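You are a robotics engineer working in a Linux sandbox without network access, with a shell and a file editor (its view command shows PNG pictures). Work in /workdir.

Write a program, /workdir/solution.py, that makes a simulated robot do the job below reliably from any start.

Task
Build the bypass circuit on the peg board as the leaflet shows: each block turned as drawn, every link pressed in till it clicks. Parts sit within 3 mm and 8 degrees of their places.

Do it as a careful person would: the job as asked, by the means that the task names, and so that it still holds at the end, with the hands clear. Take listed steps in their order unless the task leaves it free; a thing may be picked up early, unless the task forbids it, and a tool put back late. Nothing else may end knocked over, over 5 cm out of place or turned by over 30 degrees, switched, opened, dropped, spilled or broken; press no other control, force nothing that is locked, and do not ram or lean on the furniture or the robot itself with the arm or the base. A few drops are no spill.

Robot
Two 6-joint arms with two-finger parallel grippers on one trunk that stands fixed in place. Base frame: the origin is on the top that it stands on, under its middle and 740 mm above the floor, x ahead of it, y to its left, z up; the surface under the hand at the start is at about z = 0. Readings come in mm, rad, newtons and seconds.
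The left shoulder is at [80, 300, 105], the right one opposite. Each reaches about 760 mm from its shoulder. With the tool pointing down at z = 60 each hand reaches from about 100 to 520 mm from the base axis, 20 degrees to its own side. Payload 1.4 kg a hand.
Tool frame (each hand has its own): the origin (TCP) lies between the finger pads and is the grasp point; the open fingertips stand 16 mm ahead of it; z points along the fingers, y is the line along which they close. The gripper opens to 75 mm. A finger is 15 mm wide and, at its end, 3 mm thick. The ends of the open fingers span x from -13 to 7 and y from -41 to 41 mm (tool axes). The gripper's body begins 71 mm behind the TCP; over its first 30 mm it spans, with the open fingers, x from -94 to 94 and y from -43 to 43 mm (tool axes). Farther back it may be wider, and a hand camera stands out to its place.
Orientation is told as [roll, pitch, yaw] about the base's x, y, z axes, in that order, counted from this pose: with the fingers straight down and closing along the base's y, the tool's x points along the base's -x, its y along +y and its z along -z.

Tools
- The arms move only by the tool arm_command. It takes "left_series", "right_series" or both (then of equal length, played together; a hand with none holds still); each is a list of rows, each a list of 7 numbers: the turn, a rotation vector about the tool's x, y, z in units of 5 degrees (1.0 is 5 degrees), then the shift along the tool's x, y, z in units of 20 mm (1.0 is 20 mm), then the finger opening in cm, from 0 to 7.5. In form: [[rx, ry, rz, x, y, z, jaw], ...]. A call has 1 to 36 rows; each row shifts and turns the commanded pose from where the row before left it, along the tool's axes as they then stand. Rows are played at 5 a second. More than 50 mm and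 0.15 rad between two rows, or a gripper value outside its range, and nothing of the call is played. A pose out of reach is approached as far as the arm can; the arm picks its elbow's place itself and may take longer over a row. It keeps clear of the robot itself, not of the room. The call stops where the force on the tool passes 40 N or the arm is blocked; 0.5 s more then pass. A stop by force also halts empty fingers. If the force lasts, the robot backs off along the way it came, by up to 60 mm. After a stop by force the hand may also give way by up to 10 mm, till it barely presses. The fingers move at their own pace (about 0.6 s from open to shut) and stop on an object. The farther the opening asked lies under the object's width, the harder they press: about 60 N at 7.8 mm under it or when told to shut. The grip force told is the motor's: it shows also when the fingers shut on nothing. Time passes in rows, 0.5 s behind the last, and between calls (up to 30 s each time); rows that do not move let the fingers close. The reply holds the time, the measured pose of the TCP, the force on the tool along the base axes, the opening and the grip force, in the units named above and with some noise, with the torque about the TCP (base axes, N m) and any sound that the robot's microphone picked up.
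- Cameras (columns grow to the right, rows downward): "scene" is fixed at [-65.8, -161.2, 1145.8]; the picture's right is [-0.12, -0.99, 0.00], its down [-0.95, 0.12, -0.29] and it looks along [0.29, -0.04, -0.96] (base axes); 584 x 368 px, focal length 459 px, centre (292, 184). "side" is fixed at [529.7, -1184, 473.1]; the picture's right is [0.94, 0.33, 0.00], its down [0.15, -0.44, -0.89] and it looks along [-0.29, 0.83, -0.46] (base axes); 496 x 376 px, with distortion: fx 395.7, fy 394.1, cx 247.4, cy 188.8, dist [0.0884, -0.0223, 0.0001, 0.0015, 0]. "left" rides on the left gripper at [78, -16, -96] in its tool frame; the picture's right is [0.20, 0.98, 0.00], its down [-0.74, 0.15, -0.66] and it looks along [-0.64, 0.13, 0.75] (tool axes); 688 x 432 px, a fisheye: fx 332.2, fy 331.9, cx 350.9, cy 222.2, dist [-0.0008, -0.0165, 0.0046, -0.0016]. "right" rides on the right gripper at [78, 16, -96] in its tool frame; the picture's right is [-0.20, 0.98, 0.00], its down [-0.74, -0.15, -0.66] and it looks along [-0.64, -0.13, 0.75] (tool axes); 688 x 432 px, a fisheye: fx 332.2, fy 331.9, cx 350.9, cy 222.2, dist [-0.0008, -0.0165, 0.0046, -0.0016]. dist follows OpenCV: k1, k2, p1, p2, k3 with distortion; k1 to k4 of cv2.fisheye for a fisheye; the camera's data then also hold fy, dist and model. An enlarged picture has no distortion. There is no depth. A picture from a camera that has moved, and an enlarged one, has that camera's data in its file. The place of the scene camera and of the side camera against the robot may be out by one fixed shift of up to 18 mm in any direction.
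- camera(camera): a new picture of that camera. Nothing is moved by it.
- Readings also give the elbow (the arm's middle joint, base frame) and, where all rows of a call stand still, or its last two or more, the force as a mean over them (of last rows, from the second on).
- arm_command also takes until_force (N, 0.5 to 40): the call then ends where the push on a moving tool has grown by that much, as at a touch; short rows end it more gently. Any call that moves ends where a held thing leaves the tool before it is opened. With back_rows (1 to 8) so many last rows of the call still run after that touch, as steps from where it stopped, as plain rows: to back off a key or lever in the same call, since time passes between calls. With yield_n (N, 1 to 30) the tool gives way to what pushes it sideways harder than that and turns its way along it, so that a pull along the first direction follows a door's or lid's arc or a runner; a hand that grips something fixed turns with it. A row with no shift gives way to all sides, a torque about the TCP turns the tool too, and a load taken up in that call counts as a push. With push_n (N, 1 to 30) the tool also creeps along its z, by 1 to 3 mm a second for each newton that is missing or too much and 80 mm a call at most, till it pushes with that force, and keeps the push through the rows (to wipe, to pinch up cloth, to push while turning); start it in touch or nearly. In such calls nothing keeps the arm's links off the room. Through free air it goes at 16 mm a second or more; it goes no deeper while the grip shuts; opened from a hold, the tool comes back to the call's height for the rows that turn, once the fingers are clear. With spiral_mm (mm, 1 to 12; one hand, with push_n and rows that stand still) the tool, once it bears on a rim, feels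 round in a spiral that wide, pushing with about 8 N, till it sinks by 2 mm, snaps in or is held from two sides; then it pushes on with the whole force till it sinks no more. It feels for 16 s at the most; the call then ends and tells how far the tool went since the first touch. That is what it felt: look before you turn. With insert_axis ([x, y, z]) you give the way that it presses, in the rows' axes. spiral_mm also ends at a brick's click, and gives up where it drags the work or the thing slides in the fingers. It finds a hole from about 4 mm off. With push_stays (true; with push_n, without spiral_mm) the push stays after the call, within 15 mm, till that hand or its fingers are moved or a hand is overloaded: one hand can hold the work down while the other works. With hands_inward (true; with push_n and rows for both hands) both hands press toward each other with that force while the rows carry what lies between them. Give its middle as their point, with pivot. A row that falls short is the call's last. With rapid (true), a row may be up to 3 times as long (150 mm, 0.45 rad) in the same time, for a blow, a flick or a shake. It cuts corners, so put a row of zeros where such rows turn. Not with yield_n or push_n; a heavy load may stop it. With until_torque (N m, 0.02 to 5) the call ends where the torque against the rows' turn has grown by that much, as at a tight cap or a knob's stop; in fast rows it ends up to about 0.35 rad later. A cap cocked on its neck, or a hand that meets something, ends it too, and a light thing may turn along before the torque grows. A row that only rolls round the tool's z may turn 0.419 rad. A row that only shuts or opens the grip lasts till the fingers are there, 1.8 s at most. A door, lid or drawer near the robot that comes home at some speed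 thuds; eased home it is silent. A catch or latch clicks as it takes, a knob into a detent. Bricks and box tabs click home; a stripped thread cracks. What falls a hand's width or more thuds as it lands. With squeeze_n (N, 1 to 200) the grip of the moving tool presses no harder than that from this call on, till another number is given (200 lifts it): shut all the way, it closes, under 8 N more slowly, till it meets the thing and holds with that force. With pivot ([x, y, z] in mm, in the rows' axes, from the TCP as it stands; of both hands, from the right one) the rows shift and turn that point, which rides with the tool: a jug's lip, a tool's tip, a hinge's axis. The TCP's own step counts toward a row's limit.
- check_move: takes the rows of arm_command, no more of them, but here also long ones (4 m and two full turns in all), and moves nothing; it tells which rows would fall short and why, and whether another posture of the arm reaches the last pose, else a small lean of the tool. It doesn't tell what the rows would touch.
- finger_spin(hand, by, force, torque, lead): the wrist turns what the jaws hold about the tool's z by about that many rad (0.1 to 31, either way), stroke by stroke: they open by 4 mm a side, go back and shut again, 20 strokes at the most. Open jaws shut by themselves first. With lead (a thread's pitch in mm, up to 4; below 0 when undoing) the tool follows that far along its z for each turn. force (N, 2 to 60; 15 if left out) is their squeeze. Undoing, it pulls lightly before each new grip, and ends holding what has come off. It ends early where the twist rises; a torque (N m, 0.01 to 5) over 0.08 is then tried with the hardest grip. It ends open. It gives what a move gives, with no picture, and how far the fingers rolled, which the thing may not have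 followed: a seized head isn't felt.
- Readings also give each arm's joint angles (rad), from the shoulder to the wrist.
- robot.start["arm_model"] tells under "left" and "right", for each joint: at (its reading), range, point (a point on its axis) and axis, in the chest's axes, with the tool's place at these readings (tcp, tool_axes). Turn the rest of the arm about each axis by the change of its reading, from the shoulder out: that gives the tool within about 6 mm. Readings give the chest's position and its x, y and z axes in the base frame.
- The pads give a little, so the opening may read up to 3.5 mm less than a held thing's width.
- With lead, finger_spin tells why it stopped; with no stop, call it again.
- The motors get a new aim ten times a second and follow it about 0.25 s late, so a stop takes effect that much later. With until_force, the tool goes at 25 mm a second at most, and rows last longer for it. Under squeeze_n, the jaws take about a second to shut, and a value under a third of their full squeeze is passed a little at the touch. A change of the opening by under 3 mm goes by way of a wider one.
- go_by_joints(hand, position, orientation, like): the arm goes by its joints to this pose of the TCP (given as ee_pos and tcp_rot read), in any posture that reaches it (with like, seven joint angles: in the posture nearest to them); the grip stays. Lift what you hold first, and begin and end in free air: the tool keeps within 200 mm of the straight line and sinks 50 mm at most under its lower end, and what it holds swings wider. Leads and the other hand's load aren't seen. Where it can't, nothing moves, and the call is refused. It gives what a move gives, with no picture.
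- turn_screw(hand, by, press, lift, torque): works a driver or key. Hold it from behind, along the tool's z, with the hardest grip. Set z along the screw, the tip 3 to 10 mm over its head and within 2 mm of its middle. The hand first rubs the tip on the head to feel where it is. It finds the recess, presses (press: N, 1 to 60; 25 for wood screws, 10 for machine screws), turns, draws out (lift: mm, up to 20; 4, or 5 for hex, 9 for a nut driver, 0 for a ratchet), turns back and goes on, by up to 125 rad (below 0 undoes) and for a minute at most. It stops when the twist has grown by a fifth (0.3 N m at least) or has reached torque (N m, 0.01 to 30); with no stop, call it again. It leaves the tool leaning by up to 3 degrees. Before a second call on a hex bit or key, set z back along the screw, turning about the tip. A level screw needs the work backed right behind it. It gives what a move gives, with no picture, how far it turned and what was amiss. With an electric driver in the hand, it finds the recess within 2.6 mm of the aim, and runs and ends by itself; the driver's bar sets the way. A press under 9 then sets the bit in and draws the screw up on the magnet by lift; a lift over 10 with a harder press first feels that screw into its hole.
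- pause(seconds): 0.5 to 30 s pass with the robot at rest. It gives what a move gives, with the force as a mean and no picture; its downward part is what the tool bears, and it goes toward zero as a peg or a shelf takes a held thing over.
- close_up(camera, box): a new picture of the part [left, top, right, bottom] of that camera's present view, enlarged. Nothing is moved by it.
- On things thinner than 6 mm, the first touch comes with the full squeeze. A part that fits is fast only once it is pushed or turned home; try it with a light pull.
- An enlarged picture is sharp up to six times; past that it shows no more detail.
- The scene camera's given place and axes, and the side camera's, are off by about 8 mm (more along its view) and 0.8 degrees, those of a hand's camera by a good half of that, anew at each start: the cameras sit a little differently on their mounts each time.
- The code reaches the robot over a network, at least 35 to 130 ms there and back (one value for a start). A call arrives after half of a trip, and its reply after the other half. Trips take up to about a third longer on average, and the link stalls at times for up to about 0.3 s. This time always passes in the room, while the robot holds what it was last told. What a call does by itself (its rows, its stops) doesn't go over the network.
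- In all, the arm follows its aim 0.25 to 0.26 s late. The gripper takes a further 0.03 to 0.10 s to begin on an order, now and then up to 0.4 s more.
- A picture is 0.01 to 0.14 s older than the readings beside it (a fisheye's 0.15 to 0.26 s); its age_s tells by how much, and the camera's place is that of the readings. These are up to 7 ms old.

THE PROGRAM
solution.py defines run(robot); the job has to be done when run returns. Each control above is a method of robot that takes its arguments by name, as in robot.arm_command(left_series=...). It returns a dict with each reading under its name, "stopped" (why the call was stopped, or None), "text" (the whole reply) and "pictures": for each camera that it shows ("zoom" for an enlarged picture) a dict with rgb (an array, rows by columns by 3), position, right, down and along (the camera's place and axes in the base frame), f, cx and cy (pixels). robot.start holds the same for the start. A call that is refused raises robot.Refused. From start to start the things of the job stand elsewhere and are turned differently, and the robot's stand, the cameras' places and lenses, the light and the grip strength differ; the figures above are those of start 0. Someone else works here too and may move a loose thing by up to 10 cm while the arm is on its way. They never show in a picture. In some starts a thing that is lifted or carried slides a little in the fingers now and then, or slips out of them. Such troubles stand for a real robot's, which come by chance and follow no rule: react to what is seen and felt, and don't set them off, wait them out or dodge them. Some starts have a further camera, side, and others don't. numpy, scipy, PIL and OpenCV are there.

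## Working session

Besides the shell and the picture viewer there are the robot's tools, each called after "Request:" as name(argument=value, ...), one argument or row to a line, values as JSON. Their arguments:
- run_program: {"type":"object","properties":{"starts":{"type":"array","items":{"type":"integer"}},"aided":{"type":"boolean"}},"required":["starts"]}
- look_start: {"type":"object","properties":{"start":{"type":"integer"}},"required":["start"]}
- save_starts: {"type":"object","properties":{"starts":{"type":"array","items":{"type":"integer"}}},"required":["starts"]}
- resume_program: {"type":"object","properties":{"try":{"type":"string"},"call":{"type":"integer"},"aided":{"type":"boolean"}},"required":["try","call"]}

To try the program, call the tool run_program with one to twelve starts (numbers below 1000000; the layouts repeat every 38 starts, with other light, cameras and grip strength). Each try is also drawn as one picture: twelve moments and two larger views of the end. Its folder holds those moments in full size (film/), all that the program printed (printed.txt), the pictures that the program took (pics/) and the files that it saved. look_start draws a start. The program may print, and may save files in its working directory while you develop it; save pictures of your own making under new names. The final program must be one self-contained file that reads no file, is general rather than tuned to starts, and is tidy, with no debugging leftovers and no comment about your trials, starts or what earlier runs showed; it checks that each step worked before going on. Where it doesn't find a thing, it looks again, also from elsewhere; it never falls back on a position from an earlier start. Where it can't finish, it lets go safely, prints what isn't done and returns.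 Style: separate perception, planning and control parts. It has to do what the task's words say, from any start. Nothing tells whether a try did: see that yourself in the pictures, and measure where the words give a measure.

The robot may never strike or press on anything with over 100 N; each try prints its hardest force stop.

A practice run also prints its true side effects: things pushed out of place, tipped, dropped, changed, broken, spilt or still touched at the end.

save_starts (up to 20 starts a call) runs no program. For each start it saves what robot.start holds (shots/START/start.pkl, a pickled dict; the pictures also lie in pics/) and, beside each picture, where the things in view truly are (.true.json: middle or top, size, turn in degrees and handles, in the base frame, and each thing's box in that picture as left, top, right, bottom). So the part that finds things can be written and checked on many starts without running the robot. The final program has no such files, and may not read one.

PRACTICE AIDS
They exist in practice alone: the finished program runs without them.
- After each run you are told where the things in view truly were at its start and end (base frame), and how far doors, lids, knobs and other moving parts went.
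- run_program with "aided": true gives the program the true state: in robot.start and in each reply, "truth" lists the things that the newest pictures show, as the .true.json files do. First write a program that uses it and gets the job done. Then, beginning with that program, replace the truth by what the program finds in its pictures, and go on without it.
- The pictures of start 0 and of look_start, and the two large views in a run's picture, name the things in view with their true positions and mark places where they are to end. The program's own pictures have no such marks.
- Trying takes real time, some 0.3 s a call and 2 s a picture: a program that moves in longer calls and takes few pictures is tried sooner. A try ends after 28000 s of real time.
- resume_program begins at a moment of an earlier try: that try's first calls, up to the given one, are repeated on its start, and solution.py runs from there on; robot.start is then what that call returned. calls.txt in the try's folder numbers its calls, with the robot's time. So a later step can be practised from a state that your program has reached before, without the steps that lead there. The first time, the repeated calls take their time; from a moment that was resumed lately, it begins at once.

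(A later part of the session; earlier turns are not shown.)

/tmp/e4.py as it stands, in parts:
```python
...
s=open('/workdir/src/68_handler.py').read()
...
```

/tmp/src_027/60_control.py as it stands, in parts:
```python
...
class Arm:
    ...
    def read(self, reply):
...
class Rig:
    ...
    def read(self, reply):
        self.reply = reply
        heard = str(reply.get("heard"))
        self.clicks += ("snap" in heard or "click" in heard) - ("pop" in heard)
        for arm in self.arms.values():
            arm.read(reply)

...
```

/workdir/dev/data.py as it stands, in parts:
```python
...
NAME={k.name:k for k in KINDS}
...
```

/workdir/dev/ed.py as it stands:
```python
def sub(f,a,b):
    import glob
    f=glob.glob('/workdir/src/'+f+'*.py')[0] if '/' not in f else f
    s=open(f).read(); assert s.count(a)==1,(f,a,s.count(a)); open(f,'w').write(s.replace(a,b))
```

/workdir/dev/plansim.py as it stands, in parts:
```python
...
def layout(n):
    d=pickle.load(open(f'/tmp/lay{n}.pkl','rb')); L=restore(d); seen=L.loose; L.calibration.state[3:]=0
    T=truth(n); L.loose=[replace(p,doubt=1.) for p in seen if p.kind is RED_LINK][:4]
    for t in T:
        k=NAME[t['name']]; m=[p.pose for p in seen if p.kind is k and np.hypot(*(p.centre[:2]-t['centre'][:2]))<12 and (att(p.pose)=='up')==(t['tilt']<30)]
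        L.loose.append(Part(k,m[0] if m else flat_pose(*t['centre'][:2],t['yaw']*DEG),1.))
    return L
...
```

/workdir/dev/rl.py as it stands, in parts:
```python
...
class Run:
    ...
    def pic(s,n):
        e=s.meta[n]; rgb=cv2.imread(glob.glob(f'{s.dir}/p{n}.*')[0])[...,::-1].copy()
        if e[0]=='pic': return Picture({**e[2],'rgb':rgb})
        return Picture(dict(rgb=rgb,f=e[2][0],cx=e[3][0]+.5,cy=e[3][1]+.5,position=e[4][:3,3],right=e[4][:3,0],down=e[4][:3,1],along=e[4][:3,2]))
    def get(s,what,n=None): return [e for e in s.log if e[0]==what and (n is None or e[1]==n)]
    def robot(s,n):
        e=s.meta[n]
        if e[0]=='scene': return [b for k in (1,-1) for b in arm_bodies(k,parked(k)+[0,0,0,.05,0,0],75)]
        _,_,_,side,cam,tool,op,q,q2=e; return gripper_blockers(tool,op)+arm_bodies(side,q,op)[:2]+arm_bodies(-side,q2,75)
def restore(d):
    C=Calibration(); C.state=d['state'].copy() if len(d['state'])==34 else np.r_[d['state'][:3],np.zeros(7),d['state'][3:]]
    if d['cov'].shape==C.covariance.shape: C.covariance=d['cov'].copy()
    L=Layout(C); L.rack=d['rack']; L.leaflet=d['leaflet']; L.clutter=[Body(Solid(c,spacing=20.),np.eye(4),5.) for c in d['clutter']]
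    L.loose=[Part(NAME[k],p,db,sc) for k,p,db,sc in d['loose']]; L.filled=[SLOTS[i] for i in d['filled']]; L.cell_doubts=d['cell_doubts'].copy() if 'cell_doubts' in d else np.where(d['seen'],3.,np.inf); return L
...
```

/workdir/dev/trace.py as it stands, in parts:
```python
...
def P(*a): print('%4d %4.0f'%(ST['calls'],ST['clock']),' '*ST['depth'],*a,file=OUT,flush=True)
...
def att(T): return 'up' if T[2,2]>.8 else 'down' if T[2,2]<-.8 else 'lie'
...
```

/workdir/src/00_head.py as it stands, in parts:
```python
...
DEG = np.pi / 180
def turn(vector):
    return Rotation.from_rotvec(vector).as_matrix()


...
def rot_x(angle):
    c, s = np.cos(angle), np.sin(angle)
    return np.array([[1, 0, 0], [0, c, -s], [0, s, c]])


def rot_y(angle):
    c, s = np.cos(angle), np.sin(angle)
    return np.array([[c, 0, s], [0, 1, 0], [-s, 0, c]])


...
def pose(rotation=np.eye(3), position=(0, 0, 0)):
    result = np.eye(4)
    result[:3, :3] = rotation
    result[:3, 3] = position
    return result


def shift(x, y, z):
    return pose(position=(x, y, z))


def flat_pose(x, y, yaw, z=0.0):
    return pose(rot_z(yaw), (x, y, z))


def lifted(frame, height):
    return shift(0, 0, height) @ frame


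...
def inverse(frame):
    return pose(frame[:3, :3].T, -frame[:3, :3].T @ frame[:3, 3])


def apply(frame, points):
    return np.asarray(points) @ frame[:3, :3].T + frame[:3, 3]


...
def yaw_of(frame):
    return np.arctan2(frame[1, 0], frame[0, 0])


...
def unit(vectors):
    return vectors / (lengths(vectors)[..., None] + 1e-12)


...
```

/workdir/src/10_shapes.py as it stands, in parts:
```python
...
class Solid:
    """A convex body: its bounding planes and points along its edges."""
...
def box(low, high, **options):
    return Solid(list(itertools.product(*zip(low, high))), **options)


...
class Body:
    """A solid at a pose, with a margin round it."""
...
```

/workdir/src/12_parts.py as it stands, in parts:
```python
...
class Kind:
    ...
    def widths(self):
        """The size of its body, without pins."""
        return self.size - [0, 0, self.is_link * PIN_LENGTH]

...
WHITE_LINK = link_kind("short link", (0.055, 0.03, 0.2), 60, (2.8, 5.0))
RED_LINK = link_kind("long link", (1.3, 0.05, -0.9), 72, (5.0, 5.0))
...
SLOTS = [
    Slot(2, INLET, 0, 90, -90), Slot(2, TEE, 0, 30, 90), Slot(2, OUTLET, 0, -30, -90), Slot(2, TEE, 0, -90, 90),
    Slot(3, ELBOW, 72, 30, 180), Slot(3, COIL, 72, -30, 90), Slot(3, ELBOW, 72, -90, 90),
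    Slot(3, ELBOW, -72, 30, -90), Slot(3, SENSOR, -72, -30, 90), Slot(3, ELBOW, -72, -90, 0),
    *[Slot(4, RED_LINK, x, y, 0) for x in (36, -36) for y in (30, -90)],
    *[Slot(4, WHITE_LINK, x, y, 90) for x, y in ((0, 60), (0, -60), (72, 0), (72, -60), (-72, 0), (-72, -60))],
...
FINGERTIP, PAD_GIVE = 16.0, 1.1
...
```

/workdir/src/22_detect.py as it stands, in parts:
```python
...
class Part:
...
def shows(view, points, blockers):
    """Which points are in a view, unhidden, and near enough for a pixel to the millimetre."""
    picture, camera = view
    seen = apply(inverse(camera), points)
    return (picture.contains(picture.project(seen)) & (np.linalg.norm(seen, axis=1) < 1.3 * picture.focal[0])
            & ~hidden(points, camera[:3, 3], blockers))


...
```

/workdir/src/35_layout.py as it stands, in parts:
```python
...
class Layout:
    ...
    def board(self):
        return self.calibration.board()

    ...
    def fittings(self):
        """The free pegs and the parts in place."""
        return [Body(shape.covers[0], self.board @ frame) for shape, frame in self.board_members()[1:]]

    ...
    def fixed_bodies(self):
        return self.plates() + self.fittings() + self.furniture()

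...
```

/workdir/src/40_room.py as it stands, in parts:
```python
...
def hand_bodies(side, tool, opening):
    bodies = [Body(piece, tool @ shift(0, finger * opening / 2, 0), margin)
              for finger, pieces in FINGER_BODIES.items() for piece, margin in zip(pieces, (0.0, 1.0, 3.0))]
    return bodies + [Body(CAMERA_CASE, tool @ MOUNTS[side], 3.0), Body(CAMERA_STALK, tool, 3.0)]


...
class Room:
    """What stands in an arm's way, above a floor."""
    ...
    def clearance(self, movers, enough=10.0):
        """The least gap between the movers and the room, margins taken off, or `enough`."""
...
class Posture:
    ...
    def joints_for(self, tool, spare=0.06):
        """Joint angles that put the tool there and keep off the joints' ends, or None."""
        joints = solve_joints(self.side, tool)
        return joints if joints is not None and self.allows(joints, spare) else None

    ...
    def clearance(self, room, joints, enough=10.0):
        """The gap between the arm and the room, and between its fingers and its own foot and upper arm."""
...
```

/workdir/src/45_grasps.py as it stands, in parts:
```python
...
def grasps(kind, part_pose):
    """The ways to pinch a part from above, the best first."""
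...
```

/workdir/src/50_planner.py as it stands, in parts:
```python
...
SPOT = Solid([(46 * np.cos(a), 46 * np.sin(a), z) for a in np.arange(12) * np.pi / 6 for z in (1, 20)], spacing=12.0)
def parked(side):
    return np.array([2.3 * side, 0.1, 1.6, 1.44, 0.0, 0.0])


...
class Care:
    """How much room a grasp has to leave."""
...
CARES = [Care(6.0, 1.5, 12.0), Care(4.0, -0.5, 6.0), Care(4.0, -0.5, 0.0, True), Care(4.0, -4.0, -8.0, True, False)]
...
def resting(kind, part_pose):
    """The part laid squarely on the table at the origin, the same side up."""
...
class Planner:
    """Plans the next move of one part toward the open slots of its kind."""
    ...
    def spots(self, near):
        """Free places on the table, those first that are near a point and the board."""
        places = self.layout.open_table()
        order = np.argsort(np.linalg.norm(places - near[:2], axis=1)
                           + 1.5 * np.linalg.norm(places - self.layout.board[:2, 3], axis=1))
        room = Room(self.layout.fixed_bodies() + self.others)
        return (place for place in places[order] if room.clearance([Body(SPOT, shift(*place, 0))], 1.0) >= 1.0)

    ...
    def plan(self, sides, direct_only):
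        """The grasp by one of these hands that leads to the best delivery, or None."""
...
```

View /tmp/o.png

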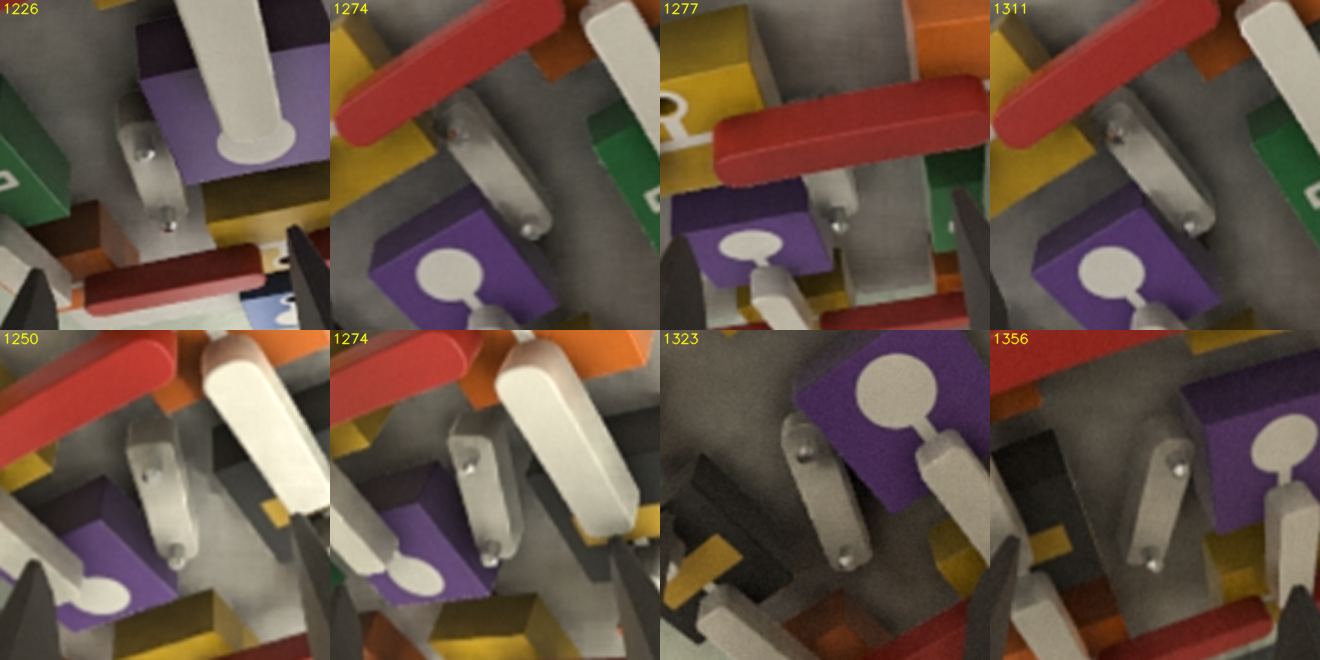

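```bash
cd /workdir/dev; export OMP_NUM_THREADS=1; cat env.py; sed -n 1,124p ../src/10_shapes.py | grep -n "class Solid" -A45; grep -n "class Part" -A40 ../src/22_detect.py
```

```text
import sys,pickle,glob,json,time; sys.path.insert(0,'/workdir/dev')
import build; build.load(globals())
from mont import mont
np.set_printoptions(precision=2,suppress=True,linewidth=170)
def overlay(pic,cam,members,group,blockers=(),img=None,col=(0,0,255),k=1):
    if img is None: img=cv2.resize(np.ascontiguousarray(pic.rgb[...,::-1]),None,fx=k,fy=k,interpolation=cv2.INTER_CUBIC)
    p,t,s=visible_outline(members,blockers,group,cam); uv=pic.project(apply(inverse(cam)@group,p))
    for u in uv[pic.contains(uv)]: cv2.circle(img,tuple(int(x) for x in ((u+.5)*k-.5)*16),12,col,-1,cv2.LINE_AA,4)
    return img
def att(T): return 'up' if T[2,2]>.8 else 'down' if T[2,2]<-.8 else 'lie'
5:class Solid:
6-    """A convex body: its bounding planes and points along its edges."""
7-
8-    def __init__(self, corners, spacing=1.5, creases=True):
9-        self.corners = corners = np.asarray(corners, float)
10-        hull = ConvexHull(corners)
11-        self.planes = np.unique(hull.equations.round(5), axis=0)
12-        self.centre = (corners.min(0) + corners.max(0)) / 2
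13-        self.radius = np.linalg.norm(corners - self.centre, axis=1).max()
14-        rows = []
15-        for face, others in enumerate(hull.neighbors):
16-            for k, other in enumerate(others):
17-                normals = hull.equations[[face, other], :3]
18-                if other < face or normals[0] @ normals[1] > 0.9999:
19-                    continue
20-                a, b = corners[np.delete(hull.simplices[face], k)]
21-                count = max(1, int(np.linalg.norm(b - a) / spacing))
22-                for s in (np.arange(count) + 0.5) / count:
23-                    rows.append([a + s * (b - a), unit(b - a), *normals])
24-        self.points, self.tangents, self.normal_a, self.normal_b = np.transpose(rows, (1, 0, 2))
25-        self.hull_points = np.vstack([corners, self.points])
26-        self.sharp = creases & (np.sum(self.normal_a * self.normal_b, 1) < 0.8)
27-
28-    def outline(self, eye):
29-        """Which edge points show from the eye: the silhouette and the sharp creases."""
30-        sight = eye - self.points
31-        a, b = (np.einsum("ij,ij->i", sight, normals) > 0 for normals in (self.normal_a, self.normal_b))
32-        return (a != b) | (a & b & self.sharp)
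33-
34-    def hides(self, points, eye, margin=0.0):
35-        """Which points this body, grown by the margin, hides from the eye."""
36-        start = points @ self.planes[:, :3].T + self.planes[:, 3] - margin
37-        end = self.planes[:, :3] @ eye + self.planes[:, 3] - margin
38-        crossing = start / (start - end + 1e-12)
39-        enter = np.where(start > 0, np.where(end > 0, 2.0, crossing), 0.0).max(1)
40-        leave = np.where((start <= 0) & (end > 0), crossing, 1.0).min(1)
41-        return enter < leave
42-
43-
44-def box(low, high, **options):
45-    return Solid(list(itertools.product(*zip(low, high))), **options)
46-
47-
48-def standing_box(size, **options):
49-    return box(np.multiply(size, (-0.5, -0.5, 0)), np.multiply(size, (0.5, 0.5, 1)), **options)
50-
76:class Part:
77-    kind: Kind
78-    pose: np.ndarray
79-    doubt: float = 0.0        # how far off its place may be
80-    score: float = 0.0        # of the fit that found it
81-    attempts: int = 0         # how often it has been gone for
82-    misses: list = field(default_factory=list)   # poses of the tool at which a grasp failed
83-
84-    @property
85-    def centre(self):
86-        return apply(self.pose, self.kind.centre)
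87-
88-    @property
89-    def body(self):
90-        return Body(self.kind.bounds, self.pose, self.doubt)
91-
92-    def overlaps(self, other):
93-        core = self.kind.centre + np.outer(np.linspace(-0.4, 0.4, 9), (self.kind.size[0], 0, 0))
94-        inside = apply(inverse(other.pose) @ self.pose, core) - other.kind.centre
95-        return bool(np.any(np.all(np.abs(inside) < other.kind.size / 2 + (0, 2, 0), 1)))
96-
97-
98-def attitudes(kind, tipped):
99-    """The ways a part can rest, as turns of the upright part."""
100-    if kind.is_link:
101-        return [rot_x(quarter * np.pi / 2) for quarter in ((1, 2, 3) if tipped else (0,))]
102-    quarters = [rot_z(angle) for angle in np.arange(0, kind.period - 0.1, np.pi / 2)]
103-    if not tipped:
104-        return quarters
105-    return [rot_x(np.pi)] + [rot_z(facing * np.pi / 2) @ rot_x(np.pi / 2) @ spin
106-                             for facing in range(4) for spin in quarters]
107-
108-
109-def leanings(kind, yaw):
110-    """The ways a part can lean on something, as turns of the upright part."""
111-    if kind.is_link:
112-        return [rot_z(yaw + swing * DEG) @ rot_y(pitch * DEG) @ rot_x(roll * DEG) for swing, pitch, roll
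113-                in itertools.product((-12, 0, 12), range(-36, 37, 12), range(0, 360, 45))]
114-    return [rot_z(swing * DEG) @ rot_x(tilt * DEG) @ spin
115-            for swing, tilt in itertools.product(range(0, 360, 15), range(15, 166, 15))
116-            for spin in attitudes(kind, False)[:1 if tilt > 140 else 4]]
```

```bash
cd /workdir/dev; export OMP_NUM_THREADS=1; cat > tight.py <<'EOF'
from rl import *
def state(run,n):
    r=Run(run); L=restore(r.get('before',n)[0][5]); k,T=r.get('parts',n)[0][3][0]
    return L,Part(NAME[k],T,0.5)
def make(kind,P,axis,sign,v):
    lean,overlap,slide,yaw,roll,off,opening=v
    down=-P[2,:3]; closing=sign*np.eye(3)[axis]; ahead=unit(down-down[axis]*np.eye(3)[axis]); across=np.cross(closing,ahead)
    hd,hl=0.5/np.max(np.abs([ahead,across])/kind.widths,1)
    axes=np.stack([across,closing,ahead],1)@rot_y(lean*DEG)
    lowest=max(ahead@axes@[x,0,FINGERTIP] for x in (-7,6)); pad=across@axes@[-2,0,10]
    depth=overlap*min(2*hd-2.8,13.)-hd
    G=pose(axes,kind.centre+(depth-lowest)*ahead+(slide*(hl-5)-pad)*across)
    c=kind.centre+slide*(hl-5)*across
    R=turn(ahead*yaw*DEG)@turn(across*roll*DEG)
    return pose(R,c-R@c)@G@shift(0,off,0), kind.widths[axis]+2*opening
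def search(L,part,side=-1,N=1500):
    rng=np.random.default_rng(0); P=part.pose
    room=Room([b for b in L.fittings()]); own=Room([Body(Solid(box(part.kind.centre-part.kind.widths/2,part.kind.centre+part.kind.widths/2).corners,spacing=3),P)])
    lo=np.array([-46,.55,-1,-30,-20,-4,2]); hi=np.array([26,1,1,30,20,4,12])
    for axis in range(3):
        if abs(P[2,axis])>.45: continue
        for sign in (1,-1):
            def f(v):
                G,op=make(part.kind,P,axis,sign,v); B=hand_bodies(side,P@G,op)
                return min(room.clearance(B,5),own.clearance([B[0],B[3]],5))
            l,h=lo.copy(),hi.copy()
            if axis==0: l[2]=h[2]=0; l[3]=-10;h[3]=10
            V=[l+(h-l)*rng.random(7) for _ in range(N//3)]; F=[f(v) for v in V]; v=V[int(np.argmax(F))]; best=max(F)
            for i in range(N):
                w=np.clip(v+(h-l)*rng.normal(0,.12*(1-i/N)+.01,7)*(rng.random(7)<.5),l,h); fw=f(w)
                if fw>best: v,best=w,fw
            print(axis,sign,'%.1f'%best,v.round(1))
if __name__=='__main__':
  for run,n in (('028_start38',1311),('028_start79',1356)):
    L,part=state(run,n); print(run,tw if 0 else '',apply(inverse(L.board),part.centre),yaw_of(inverse(L.board)@part.pose)/DEG,len(L.filled)); t=time.time(); search(L,part); print(time.time()-t)
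EOF
python3 tight.py
```

```text
028_start38  [26.34 -6.76 17.7 ] 90.47468582219825 19
0 1 -0.6 [ -1.    0.6   0.   -1.9 -20.    1.9   6.2]
0 -1 1.3 [-29.1   0.6   0.   -8.2  18.4  -0.5   4.7]
1 1 1.1 [-20.6   0.6   0.5 -10.9   1.8   1.5  11. ]
1 -1 2.4 [-19.    0.6  -0.5  -5.8 -19.    2.8   9.1]
7.080662250518799
028_start79  [-32.84 -38.87  17.69] 69.55273391118472 19
0 1 4.1 [-20.4   0.6   0.   -2.7  10.4   4.    9.6]
0 -1 5.0 [-31.6   0.8   0.  -10.   -6.5  -2.6  10.9]
1 1 1.3 [-37.5   0.7  -1.   12.4 -20.    0.7   4.7]
1 -1 2.2 [-25.4   0.7   1.   -1.3  -6.1   0.3   2.6]
7.708293914794922
```

```bash
cd /workdir/dev; export OMP_NUM_THREADS=1; cat > trench.py <<'EOF'
from rl import *
from tight import state
def cases(N=30):
    rng=np.random.default_rng(3); out=[]
    for run,n in (('028_start38',1311),('028_start79',1356)):
        L,part=state(run,n); L.loose=[]; out.append((L,part))
    while len(out)<N:
        L,_=state(*(('028_start38',1311),('028_start79',1356))[len(out)%2]); L.loose=[]
        kind=(WHITE_LINK,RED_LINK)[rng.random()<.4]
        links=[s for s in SLOTS if s.kind.is_link]; open_=[s for s in links if s.kind is kind][rng.integers(4)]
        L.filled=[s for s in SLOTS if not s.kind.is_link or (s is not open_ and rng.random()<.6)]
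        room=Room(L.fittings())
        while True:
            P=lifted(L.board@flat_pose(rng.uniform(-90,90),rng.uniform(-100,50),rng.uniform(0,6.28))@resting(kind,pose(rot_x(rng.choice([1,2,3])*np.pi/2))),12)
            if room.clearance([Body(kind.bounds,P)],1)>0: break
        out.append((L,Part(kind,P,.5,150)))
    return out
def margin(L,plan):
    g=plan.grasp; B=hand_bodies(plan.side,plan.part.pose@g.entry,g.span+2*plan.care.gap); k=plan.part.kind
    return Room(L.fittings()).clearance(B,9),Room([Body(box(k.centre-k.widths/2,k.centre+k.widths/2,spacing=3),plan.part.pose)]).clearance([B[0],B[3]],9)
if __name__=='__main__':
    M=[];t00=time.time()
    for i,(L,part) in enumerate(cases(int(sys.argv[1]))):
        L.loose=[part]; J={s:parked(s) for s in (1,-1)}; t=time.time(); slots=[s for s in SLOTS if s not in L.filled]
        for care,direct in itertools.product(CARES,(True,False)):
            if plan:=Planner(L,part,slots,J,care).plan((1,-1),direct): break
        c=apply(inverse(L.board),part.centre)
        m=margin(L,plan) if plan else (-9,-9); M.append(min(m))
        print(i,part.kind.name[:3],att(part.pose),'%.0f,%.0f/%.0f'%(c[0],c[1],yaw_of(inverse(L.board)@part.pose)/DEG%180),plan and 'care%d ax%d g%.1f'%(CARES.index(care),plan.grasp.axis,plan.grasp.cost),'%.1f %.1f'%m,'%.0fs'%(time.time()-t),flush=True)
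    M=np.array(M); print([(x,int((M>=x).sum())) for x in (0,1,1.5,2)],len(M),time.time()-t00)
EOF
python3 trench.py 30
```

```text
0 sho down 26,-7/90 care1 ax1 g4.0 -0.1 3.8 1s
1 sho down -33,-39/70 care3 ax1 g2.5 -3.3 3.7 5s
2 lon lie -37,31/99 care0 ax0 g0.0 2.4 5.7 0s
3 sho down -40,-49/81 care1 ax0 g2.0 0.6 3.7 1s
4 sho down -35,-44/95 care0 ax0 g2.0 1.5 5.7 0s
5 sho down -35,-61/83 care0 ax0 g4.0 1.9 5.6 0s
6 sho down 42,-6/87 care0 ax0 g3.5 1.9 5.7 0s
7 lon lie -29,-37/95 care1 ax0 g3.5 -0.2 3.7 1s
8 sho down 37,-48/70 care1 ax1 g1.5 -0.4 3.8 1s
9 lon lie 31,7/92 care0 ax0 g2.0 2.1 5.6 0s
10 sho lie -33,49/76 care3 ax2 g2.5 -1.8 3.8 2s
11 sho down 33,22/72 care1 ax0 g2.0 0.9 3.7 1s
12 sho lie 38,-96/92 care0 ax0 g0.0 3.2 5.7 0s
13 sho down 36,-58/67 care1 ax1 g0.5 2.2 3.8 1s
14 sho lie 40,18/87 care0 ax0 g2.0 1.5 5.7 0s
15 lon lie 38,-26/89 care0 ax0 g2.0 2.8 5.6 3s
16 lon lie -35,-55/93 care1 ax2 g0.0 -0.2 3.8 0s
17 sho lie 43,-73/84 care1 ax0 g3.5 0.1 3.7 0s
18 lon down -43,-17/95 care1 ax0 g4.0 -0.2 3.8 1s
19 lon lie 39,-63/97 care1 ax2 g4.0 0.4 3.8 1s
20 sho down 38,-63/87 care0 ax0 g2.0 2.6 5.7 0s
21 sho down 38,1/174 care1 ax1 g0.5 0.5 3.8 1s
22 sho lie -42,23/94 care0 ax0 g3.5 1.6 5.8 0s
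23 sho lie -42,-63/101 care2 ax2 g5.5 -0.1 5.3 2s
24 sho down 32,-29/98 care0 ax0 g0.5 5.4 5.7 0s
25 sho lie -35,-84/92 care0 ax0 g0.5 2.7 5.6 0s
26 sho lie -31,9/98 care1 ax0 g3.5 0.6 3.7 1s
27 lon lie 45,-18/80 None -9.0 -9.0 2s
28 lon lie 39,-56/79 care1 ax2 g0.0 -0.4 3.8 0s
29 sho lie 41,-67/76 care2 ax2 g8.6 -0.4 4.9 1s
[(0, 19), (1, 13), (1.5, 13), (2, 8)] 30 30.80274724960327
```

```bash
cd /workdir/dev; export OMP_NUM_THREADS=1; cp -r ../src /tmp/src_before_ease; python3 - <<'EOF'
from ed import sub
import glob
f=glob.glob('/workdir/src/45*')[0]; s=open(f).read()
a=s.index("def skewed(kind, grasp):"); b=s.index("MEETING_TURNS")
s=s[:a]+'''def varied(grasp, yaw=0.0, roll=0.0, one_gap=0.0, other_gap=0.0):
    """A variant of a grasp that meets the part at an angle, in degrees, or with more room beside each finger.

    The fingers turn the part square and centre it as they close.
    """
    closing, pads = grasp.pose[:3, 1], apply(grasp.pose, PADS)
    along = np.eye(3)[np.argmax(np.abs(grasp.pose[:3, 2]))]
    rotation = turn(along * yaw * DEG) @ turn(np.cross(closing, along) * roll * DEG)
    entry = pose(rotation, pads - rotation @ pads) @ grasp.pose @ shift(0, (one_gap - other_gap) / 2, 0)
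    span = grasp.width + 30 * math.sin(abs(yaw) * DEG) + 12 * math.sin(abs(roll) * DEG) + one_gap + other_gap
    return replace(grasp, entry=entry, span=span, cost=grasp.cost + (abs(yaw) + abs(roll)) / 10)


def skew_limits(kind, grasp):
    """The yaw and the roll up to which closing fingers turn a part square."""
    return (0, 0) if kind.is_link and grasp.axis == 0 else (30, 20 * kind.is_link)


def skewed(kind, grasp):
    yaw, roll = skew_limits(kind, grasp)
    return [varied(grasp, *angles) for angles in itertools.product({0, -yaw, -yaw / 2, yaw / 2, yaw}, {0, -roll, roll})]


def eased(kind, grasp, crowding):
    """The variant of a grasp that is the least crowded, by a search along one change at a time."""
    yaw, roll = skew_limits(kind, grasp)
    low, high = np.array([-yaw, -roll, -5, -5]), np.array([yaw, roll, 8, 8])
    best, least = np.zeros(4), crowding(grasp)
    for share, index, sign in itertools.product((0.25, 0.25, 0.12, 0.12, 0.06), (2, 3, 0, 1), (1, -1)):
        changes = np.clip(best + sign * share * (high - low) * np.eye(4)[index], low, high)
        if np.any(changes != best) and (value := crowding(varied(grasp, *changes))) < least:
            best, least = changes, value
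    return varied(grasp, *best)


'''+s[b:]
s=s.replace("pad = across @ axes @ [-2, 0, 10]","pad = across @ axes @ PADS")
s=s.replace("slides = (0, -3, 3) if half_length < 10 else (0,) if kind.is_link and axis == 2 else (0, -8, 8)","slides = (0, -3, 3) if half_length < 10 else (0,) if kind.is_link and axis == 2 else (0, -8, 8)")
open(f,'w').write(s)
sub('12','FINGERTIP, PAD_GIVE = 16.0, 1.1','FINGERTIP, PADS, PAD_GIVE = 16.0, np.array([-2.0, 0.0, 10.0]), 1.1')
sub('50','''    skews: bool = False
''','''    eases: bool = False
    skews: bool = False
''')
sub('50','''CARES = [Care(6.0, 1.5, 12.0), Care(4.0, -0.5, 6.0), Care(4.0, -0.5, 0.0, True), Care(4.0, -4.0, -8.0, True, False)]''',
'''CARES = [Care(6.0, 1.5, 12.0), Care(4.0, -0.5, 6.0, True), Care(4.0, -0.5, 0.0, True, True),
         Care(4.0, -4.0, -8.0, True, True, False)]''')
sub('50','''        return 0.6 * (5.0 - gap) + 0.15''','''        return 0.6 * (5.0 - gap) + 4 * picking * max(0.0, 1.5 - gap) + 0.15''')
sub('50','''    def picks(self, sides, plain_only):
        """Plans to pick the part up, the best first.  A grasp that failed twice is left out."""
        picks, options = [], grasps(self.kind, self.part.pose)
        if self.care.skews:
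            options = [variant for grasp in options for variant in skewed(self.kind, grasp)]
        for grasp, side in itertools.product(options, sides):
''','''    def crowding(self, grasp):
        """A measure of how near the open fingers come to the part and to what is round it."""
        hand = hand_bodies(1, self.part.pose @ grasp.entry, grasp.span + 2 * self.care.gap)
        return 0.01 * grasp.cost + sum(math.exp(-room.clearance(finger, 5.0) / 1.5) for room, finger in (
            (self.surroundings, hand[:2]), (self.surroundings, hand[3:5]), (self.itself, hand[:1]), (self.itself, hand[3:4])))

    def options(self, sides):
        """The grasps to consider."""
        plain = grasps(self.kind, self.part.pose)
        options = [variant for grasp in plain for variant in (skewed(self.kind, grasp) if self.care.skews else [grasp])]
        if self.care.eases:
            reachable = [grasp for grasp in plain
                         if any(self.postures[side].joints_for(self.part.pose @ grasp.pose) is not None for side in sides)]
            options += [eased(self.kind, grasp, self.crowding) for grasp in sorted(reachable, key=self.crowding)[:NE]]
        return options

    def picks(self, sides, plain_only):
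        """Plans to pick the part up, the best first.  A grasp that failed twice is left out."""
        picks = []
        for grasp, side in itertools.product(self.options(sides), sides):
''')
sub('50','''        self.upright_grasps =''','''        self.surroundings, self.itself = Room(layout.fixed_bodies() + self.others), Room([Body(part.kind.bounds, part.pose)])
        self.upright_grasps =''')
sub('50','HOVER = 35.0\n','HOVER = 35.0\nNE = 30\n')
EOF
python3 trench.py 30
```

```text
0 sho down 26,-7/90 care1 ax1 g5.3 1.4 6.0 2s
1 sho down -33,-39/70 care1 ax1 g1.5 0.9 1.3 3s
2 lon lie -37,31/99 care0 ax0 g0.0 2.4 5.7 0s
3 sho down -40,-49/81 care1 ax0 g4.0 1.2 5.3 2s
4 sho down -35,-44/95 care0 ax0 g2.0 1.5 5.7 0s
5 sho down -35,-61/83 care0 ax0 g4.0 1.9 5.6 0s
6 sho down 42,-6/87 care0 ax0 g3.5 1.9 5.7 0s
7 lon lie -29,-37/95 care1 ax0 g2.0 0.5 -0.2 2s
8 sho down 37,-48/70 care1 ax1 g0.0 0.9 0.5 3s
9 lon lie 31,7/92 care0 ax0 g2.0 2.1 5.6 0s
10 sho lie -33,49/76 care1 ax0 g5.5 -0.4 3.0 3s
11 sho down 33,22/72 care1 ax0 g3.5 2.4 3.7 2s
12 sho lie 38,-96/92 care0 ax0 g0.0 3.2 5.7 0s
13 sho down 36,-58/67 care1 ax1 g0.5 2.8 3.0 2s
14 sho lie 40,18/87 care0 ax0 g2.0 1.5 5.7 0s
15 lon lie 38,-26/89 care0 ax0 g2.0 2.8 5.6 3s
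16 lon lie -35,-55/93 care1 ax2 g3.0 1.0 0.4 2s
17 sho lie 43,-73/84 care1 ax0 g5.1 1.1 3.7 2s
18 lon down -43,-17/95 care1 ax0 g3.5 0.8 1.3 2s
19 lon lie 39,-63/97 care1 ax0 g4.0 1.5 5.5 2s
20 sho down 38,-63/87 care0 ax0 g2.0 2.6 5.7 0s
21 sho down 38,1/174 care1 ax1 g2.1 1.4 4.4 3s
22 sho lie -42,23/94 care0 ax0 g3.5 1.6 5.8 0s
23 sho lie -42,-63/101 care1 ax2 g2.2 1.0 0.9 2s
24 sho down 32,-29/98 care0 ax0 g0.5 5.4 5.7 0s
25 sho lie -35,-84/92 care0 ax0 g0.5 2.7 5.6 0s
26 sho lie -31,9/98 care1 ax0 g5.5 1.3 3.8 2s
27 lon lie 45,-18/80 care3 ax2 g2.0 -1.3 -1.2 7s
28 lon lie 39,-56/79 care1 ax2 g2.0 0.0 4.6 2s
29 sho lie 41,-67/76 care1 ax2 g2.5 0.9 0.6 2s
[(0, 27), (1, 20), (1.5, 15), (2, 9)] 30 57.09601616859436
```

```bash
cd /workdir/dev; export OMP_NUM_THREADS=1; python3 - <<'EOF'
from ed import sub
sub('45','np.array([-yaw, -roll, -5, -5])','np.array([-yaw, -roll, -2.5, -2.5])')
sub('45','else (0,) if kind.is_link and axis == 2 else (0, -8, 8)','else (0, -8, 8) if not kind.is_link else (0,) if axis == 2 else (0, -8, 8, -15, 15)')
sub('45','1.5 * bool(slide)','1.5 * bool(slide) + 1.5 * (abs(slide) > 10)')
sub('50','''CARES = [Care(6.0, 1.5, 12.0), Care(4.0, -0.5, 6.0, True), Care(4.0, -0.5, 0.0, True, True),''','''CARES = [Care(6.0, 1.5, 12.0), Care(4.0, 1.0, 6.0, True), Care(4.0, -0.5, 0.0, True, True),''')
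EOF
python3 trench.py 30 | grep -v care0
```

```text
0 sho down 26,-7/90 care1 ax1 g5.3 1.4 6.3 3s
1 sho down -33,-39/70 care1 ax1 g5.0 1.5 1.3 4s
3 sho down -40,-49/81 care1 ax1 g5.0 1.5 1.9 3s
7 lon lie -29,-37/95 care1 ax0 g7.1 1.1 3.7 2s
8 sho down 37,-48/70 care1 ax1 g2.2 1.3 1.8 3s
10 sho lie -33,49/76 care3 ax2 g1.0 -1.5 4.3 7s
11 sho down 33,22/72 care1 ax0 g3.5 2.4 3.7 2s
13 sho down 36,-58/67 care1 ax1 g0.5 2.9 3.2 3s
16 lon lie -35,-55/93 care2 ax2 g2.8 0.7 1.2 4s
17 sho lie 43,-73/84 care1 ax0 g5.1 1.1 3.7 2s
18 lon down -43,-17/95 care1 ax1 g7.9 1.3 5.2 3s
19 lon lie 39,-63/97 care1 ax0 g4.0 1.6 6.4 2s
21 sho down 38,1/174 care1 ax1 g2.7 2.7 3.0 2s
23 sho lie -42,-63/101 care2 ax2 g2.2 0.2 1.7 4s
26 sho lie -31,9/98 care1 ax0 g5.5 1.3 3.8 2s
27 lon lie 45,-18/80 care3 ax2 g0.2 -2.4 1.3 8s
28 lon lie 39,-56/79 care2 ax2 g3.2 0.3 6.8 4s
29 sho lie 41,-67/76 care2 ax2 g2.5 0.2 1.3 4s
[(0, 28), (1, 24), (1.5, 16), (2, 10)] 30 72.94631719589233
```

```bash
cd /workdir/dev; export OMP_NUM_THREADS=1; python3 - <<'EOF'
from ed import sub
sub('45','''        slides = (0, -3, 3) if half_length < 10 else (0, -8, 8) if not kind.is_link else (0,) if axis == 2 else (0, -8, 8, -15, 15)
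''','''        is_narrow = half_length < 10 or (kind.is_link and axis == 2)      # an end, or the room between the pins
        slides = (0, -3, 3) if is_narrow else (0, -8, 8, -15, 15) if kind.is_link else (0, -8, 8)
''')
sub('50','''        self.surroundings, self.itself = Room(layout.fixed_bodies() + self.others), Room([Body(part.kind.bounds, part.pose)])
''','''        self.surroundings = Room(layout.fixed_bodies() + self.others)
        self.itself = Room([Body(part.kind.shape.covers[0], part.pose)])
''')
sub('50','''        room = Room(self.layout.fixed_bodies() + self.others)
        return (place for place in places[order] if room.clearance([Body(SPOT, shift(*place, 0))], 1.0) >= 1.0)''',
'''        return (place for place in places[order] if self.surroundings.clearance([Body(SPOT, shift(*place, 0))]) >= 1.0)''')
EOF
python3 trench.py 30 | grep -v care0;
```

```text
0 sho down 26,-7/90 care1 ax1 g5.3 1.4 6.3 3s
1 sho down -33,-39/70 care1 ax1 g5.0 1.5 1.3 4s
3 sho down -40,-49/81 care1 ax1 g5.0 1.5 1.9 3s
7 lon lie -29,-37/95 care1 ax0 g7.1 1.1 3.7 2s
8 sho down 37,-48/70 care1 ax1 g2.2 1.3 1.8 3s
10 sho lie -33,49/76 care2 ax2 g1.0 -0.1 1.9 7s
11 sho down 33,22/72 care1 ax0 g3.5 2.4 3.7 2s
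13 sho down 36,-58/67 care1 ax1 g0.5 2.9 3.2 3s
16 lon lie -35,-55/93 care1 ax2 g0.2 1.8 2.4 3s
17 sho lie 43,-73/84 care1 ax0 g5.1 1.1 3.7 2s
18 lon down -43,-17/95 care1 ax1 g7.9 1.3 5.2 3s
19 lon lie 39,-63/97 care1 ax2 g3.5 1.5 4.0 3s
21 sho down 38,1/174 care1 ax1 g2.7 2.7 3.0 3s
23 sho lie -42,-63/101 care2 ax2 g4.2 0.6 1.7 7s
26 sho lie -31,9/98 care1 ax0 g5.5 1.3 3.8 2s
27 lon lie 45,-18/80 care3 ax2 g0.2 -2.4 1.3 10s
28 lon lie 39,-56/79 care1 ax2 g3.5 1.5 2.6 2s
29 sho lie 41,-67/76 care1 ax2 g8.8 1.0 1.3 2s
[(0, 28), (1, 27), (1.5, 17), (2, 10)] 30 75.31731343269348
```

```bash
cd /workdir/dev; export OMP_NUM_THREADS=1; python3 - <<'EOF'
from rl import *
from tight import state
for run,n0,lo,hi in (('028_start38',1311,1220,1322),('028_start79',1356,1245,1360)):
    r=Run(run); L,part=state(run,n0)
    for e in r.log:
        if e[0]=='parts' and lo<e[1]<hi:
            n=e[1]; view=(r.pic(n),e[2]); scr=r.robot(n)+L.fittings()
            pts=apply(part.pose,part.kind.bounds.points)
            errs=[(np.round(apply(T,part.kind.centre)-part.centre),round((yaw_of(T)-yaw_of(part.pose))/DEG)) for k,T in e[3]]
            print(n,'%.2f'%shows(view,pts,scr).mean(),'%.0f'%np.linalg.norm(e[2][:3,3]-part.centre),errs)
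EOF
grep -n "def shows" -A8 ../src/2*; sed -n 118,262p ../src/22_detect.py
```

```text
1226 0.71 159 [(array([ 2., -2.,  0.]), -7)]
1229 0.77 160 [(array([ 1., -5.,  3.]), -8)]
1232 0.79 164 [(array([ 2., -2.,  0.]), -8)]
1242 0.71 170 [(array([4., 6., 6.]), -9)]
1246 0.77 165 [(array([ 2., -1.,  0.]), -7)]
1250 0.71 171 [(array([4., 6., 6.]), -8)]
1266 0.54 172 [(array([-2., -0., -0.]), 0)]
1269 0.67 169 []
1274 0.92 188 [(array([-0., -0.,  1.]), 0)]
1277 0.58 173 []
1282 0.92 186 [(array([-0., -0.,  0.]), 0)]
1285 0.71 175 []
1290 0.83 187 []
1293 0.71 189 [(array([-1., -0.,  0.]), 0)]
1296 0.75 156 [(array([-1., -0., -0.]), 0)]
1306 0.54 171 []
1311 0.94 186 [(array([0., 0., 0.]), 0)]
1315 0.40 162 []
1320 0.73 187 []
1247 0.75 190 [(array([-2., -6.,  3.]), -1)]
1250 0.94 182 [(array([-1., -1.,  1.]), 0)]
1265 0.94 170 [(array([1., 1., 0.]), 0)]
1274 0.94 179 [(array([ 0., -3.,  0.]), -1)]
1277 0.75 185 [(array([-1., -2.,  0.]), -1)]
1291 0.94 163 [(array([ 2.,  8., 10.]), 1)]
1294 0.94 173 [(array([ 0., -0.,  0.]), 0)]
1297 0.94 172 [(array([ 1.,  1., -1.]), 0)]
1311 0.94 182 [(array([-1., -5.,  3.]), -2)]
1320 0.90 156 [(array([1., 0., 1.]), -1)]
1323 0.85 165 [(array([ 1., -0., -0.]), 0)]
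1337 0.54 187 [(array([-1., -4.,  1.]), -2)]
1344 0.94 161 [(array([ 1., -0.,  1.]), 0)]
1347 0.88 165 [(array([ 0., -1.,  1.]), 0)]
1356 0.94 172 [(array([0., 0., 0.]), 0)]
../src/22_detect.py:30:    def shows_clearly(self, places):
../src/22_detect.py-31-        """Which places (x, y) show with room for a part round them."""
../src/22_detect.py-32-        clear = cv2.erode(self.shown.astype(np.uint8), np.ones((25, 25)), borderValue=0)
../src/22_detect.py-33-        index = np.round((places - self.points[0, 0, :2]) / self.CELL).astype(int)
../src/22_detect.py-34-        return clear[tuple(np.clip(index, 0, np.subtract(clear.shape, 1)).T)] > 0
../src/22_detect.py-35-
../src/22_detect.py-36-    def tints(self, background):
../src/22_detect.py-37-        """Colours against a background, in the terms of Kind.colour."""
../src/22_detect.py-38-        logs = np.log((self.rgb + 2) / (background + 2))
--
../src/22_detect.py:125:def shows(view, points, blockers):
../src/22_detect.py-126-    """Which points are in a view, unhidden, and near enough for a pixel to the millimetre."""
../src/22_detect.py-127-    picture, camera = view
../src/22_detect.py-128-    seen = apply(inverse(camera), points)
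../src/22_detect.py-129-    return (picture.contains(picture.project(seen)) & (np.linalg.norm(seen, axis=1) < 1.3 * picture.focal[0])
../src/22_detect.py-130-            & ~hidden(points, camera[:3, 3], blockers))
../src/22_detect.py-131-
../src/22_detect.py-132-
../src/22_detect.py-133-def share_in_view(kind, fit, view):

def squared(part_pose):
    """A part's rotation, tipped by the least that puts it flat on a face."""
    axis = np.argmax(np.abs(part_pose[2, :3]))
    return turn_onto(np.sign(part_pose[2, axis]) * part_pose[:3, axis], np.eye(3)[2]) @ part_pose[:3, :3]


def shows(view, points, blockers):
    """Which points are in a view, unhidden, and near enough for a pixel to the millimetre."""
    picture, camera = view
    seen = apply(inverse(camera), points)
    return (picture.contains(picture.project(seen)) & (np.linalg.norm(seen, axis=1) < 1.3 * picture.focal[0])
            & ~hidden(points, camera[:3, 3], blockers))


def share_in_view(kind, fit, view):
    """How much of a fitted part's outline is neither hidden nor outside the picture."""
    return fit.count / len(kind.shape.outline(apply(inverse(fit.pose), view[1][:3, 3]))[0])


class Finder:
    """Finds loose parts in a view, given what they can rest on, what can hide them, and the board's own outline."""

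    def __init__(self, view, supports, blockers, familiar):
        self.view, self.ground, self.blockers = view, Room(supports), blockers
        self.picture, self.camera = view
        self.eye = self.camera[:3, 3]
        self.familiar = image_normals(self.picture, inverse(self.camera), *familiar)

    def floors(self, kind, point):
        """The heights of the surfaces on which a part near this point could rest."""
        x, y = np.mgrid[-1:1:7j, -1:1:7j].reshape(2, -1) * kind.size[0] / 2
        probes = np.stack([point[0] + x, point[1] + y, np.zeros_like(x)], 1)
        heights = np.zeros(len(probes))
        for body in self.ground.bodies:
            top = round(apply(body.pose, body.solid.corners)[:, 2].max())
            heights = np.maximum(heights, top * hidden(probes, np.array([*point[:2], 1e4]), [body]))
        return np.unique(heights)

    def on_sight(self, point, height):
        """The point at this height that shows where the given one does."""
        return self.eye + (point - self.eye) * (self.eye[2] - height) / (self.eye[2] - point[2])

    def outline(self, kind, place):
        """The pixels and normals of a part's outline."""
        points, tangents, _ = kind.shape.outline(apply(inverse(place), self.eye))
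        return image_normals(self.picture, inverse(self.camera) @ place, points, tangents)

    def fit_resting(self, kind, point, yaw, rotations):
        """The best fit of a kind to a patch of its colour, over some attitudes and the heights it could rest at."""
        floors = self.floors(kind, point)
        rests = [(floor, spread(1.2, 10, 10, 1.5), 0.0) for floor in floors]
        rests += [((low + high) / 2 - 3, spread(10, 10, 10, 4), LEANING_COST) for low, high in zip(floors, floors[1:])]
        twists = twist_grid(0, 0, (10 * DEG, 5 * DEG), (8, 2), (8, 2), 0)
        fits = []
        for rotation, (floor, deviation, cost) in itertools.product(rotations, rests):
            attitude = pose(rotation, -rotation @ kind.centre)
            height = floor - apply(attitude, kind.bounds.corners)[:, 2].min()
            guess = flat_pose(*self.on_sight(point, height + 0.3 * kind.size[2])[:2], yaw, height)
            fit = find_pose([(kind.shape, attitude)], self.view, guess, deviation, twists, 4, self.blockers, 1)
            fits.append(replace(fit, pose=fit.pose @ attitude, score=fit.score - cost))
        return max(fits, key=lambda fit: fit.score)

    def fit_leaning(self, kind, point, yaw):
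        """The best fit of a kind to a patch of its colour, over all the ways it could lean."""
        floors = self.floors(kind, point)
        middle = self.on_sight(point, (floors[0] + floors[-1]) / 2 + (10 if kind.is_link else 17))
        centres = middle + twist_grid(0, 0, 0, (10, 2.5), (10, 2.5), 0)[:, 3:] @ self.camera[:3, :3].T
        places = self.picture.project(apply(inverse(self.camera), np.vstack([middle, centres])))
        options = []
        for rotation in leanings(kind, yaw):
            attitude = pose(rotation, -rotation @ kind.centre)
            pixels, normals = self.outline(kind, shift(*middle) @ attitude)
            evidence = edge_evidence(self.picture, pixels[::3] + places[1:, None] - places[0], normals[::3], 4)
            options.append(((evidence.max() - 0.3) * len(pixels) ** 0.5, centres[evidence.argmax()], attitude))
        fits = []
        for _, centre, attitude in sorted(options, key=lambda option: -option[0])[:10]:
            fit = fit_pose([(kind.shape, attitude)], self.view, shift(*centre), spread(10, 10, 10, 7), self.blockers,
                           (4, 3, 1.5, 0.8))
            fits.append(replace(fit, pose=fit.pose @ attitude, score=fit.score - 2 * LEANING_COST))
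        return max(fits, key=lambda fit: fit.score)

    def track(self, part):
        """Fit a part near the place and in the attitude that it is known to have."""
        place = shift(*part.centre)
        attitude = inverse(place) @ part.pose
        twists = twist_grid(0, 0, (10 * DEG, 5 * DEG), (14, 2), (14, 2), (3, 3))
        fit = find_pose([(part.kind.shape, attitude)], self.view, place, spread(3, 10, 10, 3), twists, 4, self.blockers)
        top = fit.pose[:3, 3] + (0, 0, 0.3 * part.kind.size[2])
        fit = replace(fit, pose=fit.pose @ attitude, score=fit.score - LEANING_COST)
        return max(fit, self.fit_resting(part.kind, top, 0.0, [squared(fit.pose)]), key=lambda fit: fit.score)

    def recognise(self, kind, point, yaw, strength):
        """Fit a kind to a patch of its colour: upright or, where that is in doubt, tipped over or leaning."""
        fit = self.fit_resting(kind, point, yaw, attitudes(kind, False))
        if fit.firmness > 0.3 if kind.is_link else fit.support < 0.7:
            tipped = self.fit_resting(kind, point, yaw, attitudes(kind, True))
            if tipped.score > fit.score and (kind.is_link or tipped.support > 0.8):
                fit = tipped
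        if kind.is_link:
            may_lean = fit.support < 0.7 and strength > 0.4 and len(self.floors(kind, point)) > 1
        else:
            may_lean = (fit.support < 0.7 or fit.pose[2, 2] < 0.5) and strength > 0.25
        if may_lean:
            leaning = self.fit_leaning(kind, point, yaw)
            is_propped = not kind.is_link or self.ground.clearance([Body(kind.bounds, leaning.pose)], 2.0) < 2
            if leaning.score > max(fit.score, 90) and leaning.support > 0.8 and is_propped:
                fit = leaning
        return fit

    def discounted(self, kind, fit):
        """A fit without the credit for those of its edges that the board and the parts on it account for."""
        pixels, normals = self.outline(kind, fit.pose)
        reach = 0.5 + 2 * self.picture.focal[0] / pose_gap(self.camera, fit.pose)[0]
        around = np.all((pixels.min(0) - reach < self.familiar[0]) & (self.familiar[0] < pixels.max(0) + reach), 1)
        near = np.linalg.norm(pixels[:, None] - self.familiar[0][around], axis=-1) < reach
        alike = np.abs(normals @ self.familiar[1][around].T) > np.cos(20 * DEG)
        return replace(fit, score=fit.score - fit.count * np.any(near & alike, 1).mean())

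    def find(self, tops, wanted, known):
        """The parts in some top views, and hints of more: clear patches of a part's colour that don't fit its shape.

        `wanted` tells how many of each kind there may be, `known` lists likely ones.
        """
        fits, hints = [(part.kind, self.discounted(part.kind, self.track(part))) for part in known], []
        for (top, extra), (kind, count) in itertools.product(zip(tops, (12, 3)), wanted.items()):
            for point, yaw, strength in top.patches(kind, count + extra):
                settled = [Body(other.bounds, fit.pose, -2.0) for other, fit in fits
                           if not other.is_link and fit.support > 0.85 and fit.score > 160]
                if hidden(self.on_sight(point, 0.0)[None], self.eye, settled)[0]:
                    continue
                fit = self.discounted(kind, self.recognise(kind, point, yaw, strength))
                if (fit.score * fit.firmness > (60 if kind is WHITE_LINK else 35)
                        and share_in_view(kind, fit, self.view) > 0.55):
                    fits.append((kind, fit))
                if strength > 0.4 and fit.support > 0.45 and fit.score > -0.2 * fit.count:
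                    hints.append(Part(kind, fit.pose, score=min(strength, 0.7) * fit.support))
        candidates = [Part(kind, fit.pose, score=fit.score) for kind, fit in fits
                      if fit.support > 0.6 and fit.firmness > 0.38 and fit.score > 55
                      and (not kind.is_link or self.ground.clearance([Body(kind.shape.covers[0], fit.pose)]) > -4)]
        found = []
        for part in sorted(candidates + hints, key=lambda part: -part.score):
            if not any(part.overlaps(other) or other.overlaps(part) for other in found):
                found.append(part)
        return [part for part in found if part in candidates], [part for part in found if part in hints]
```

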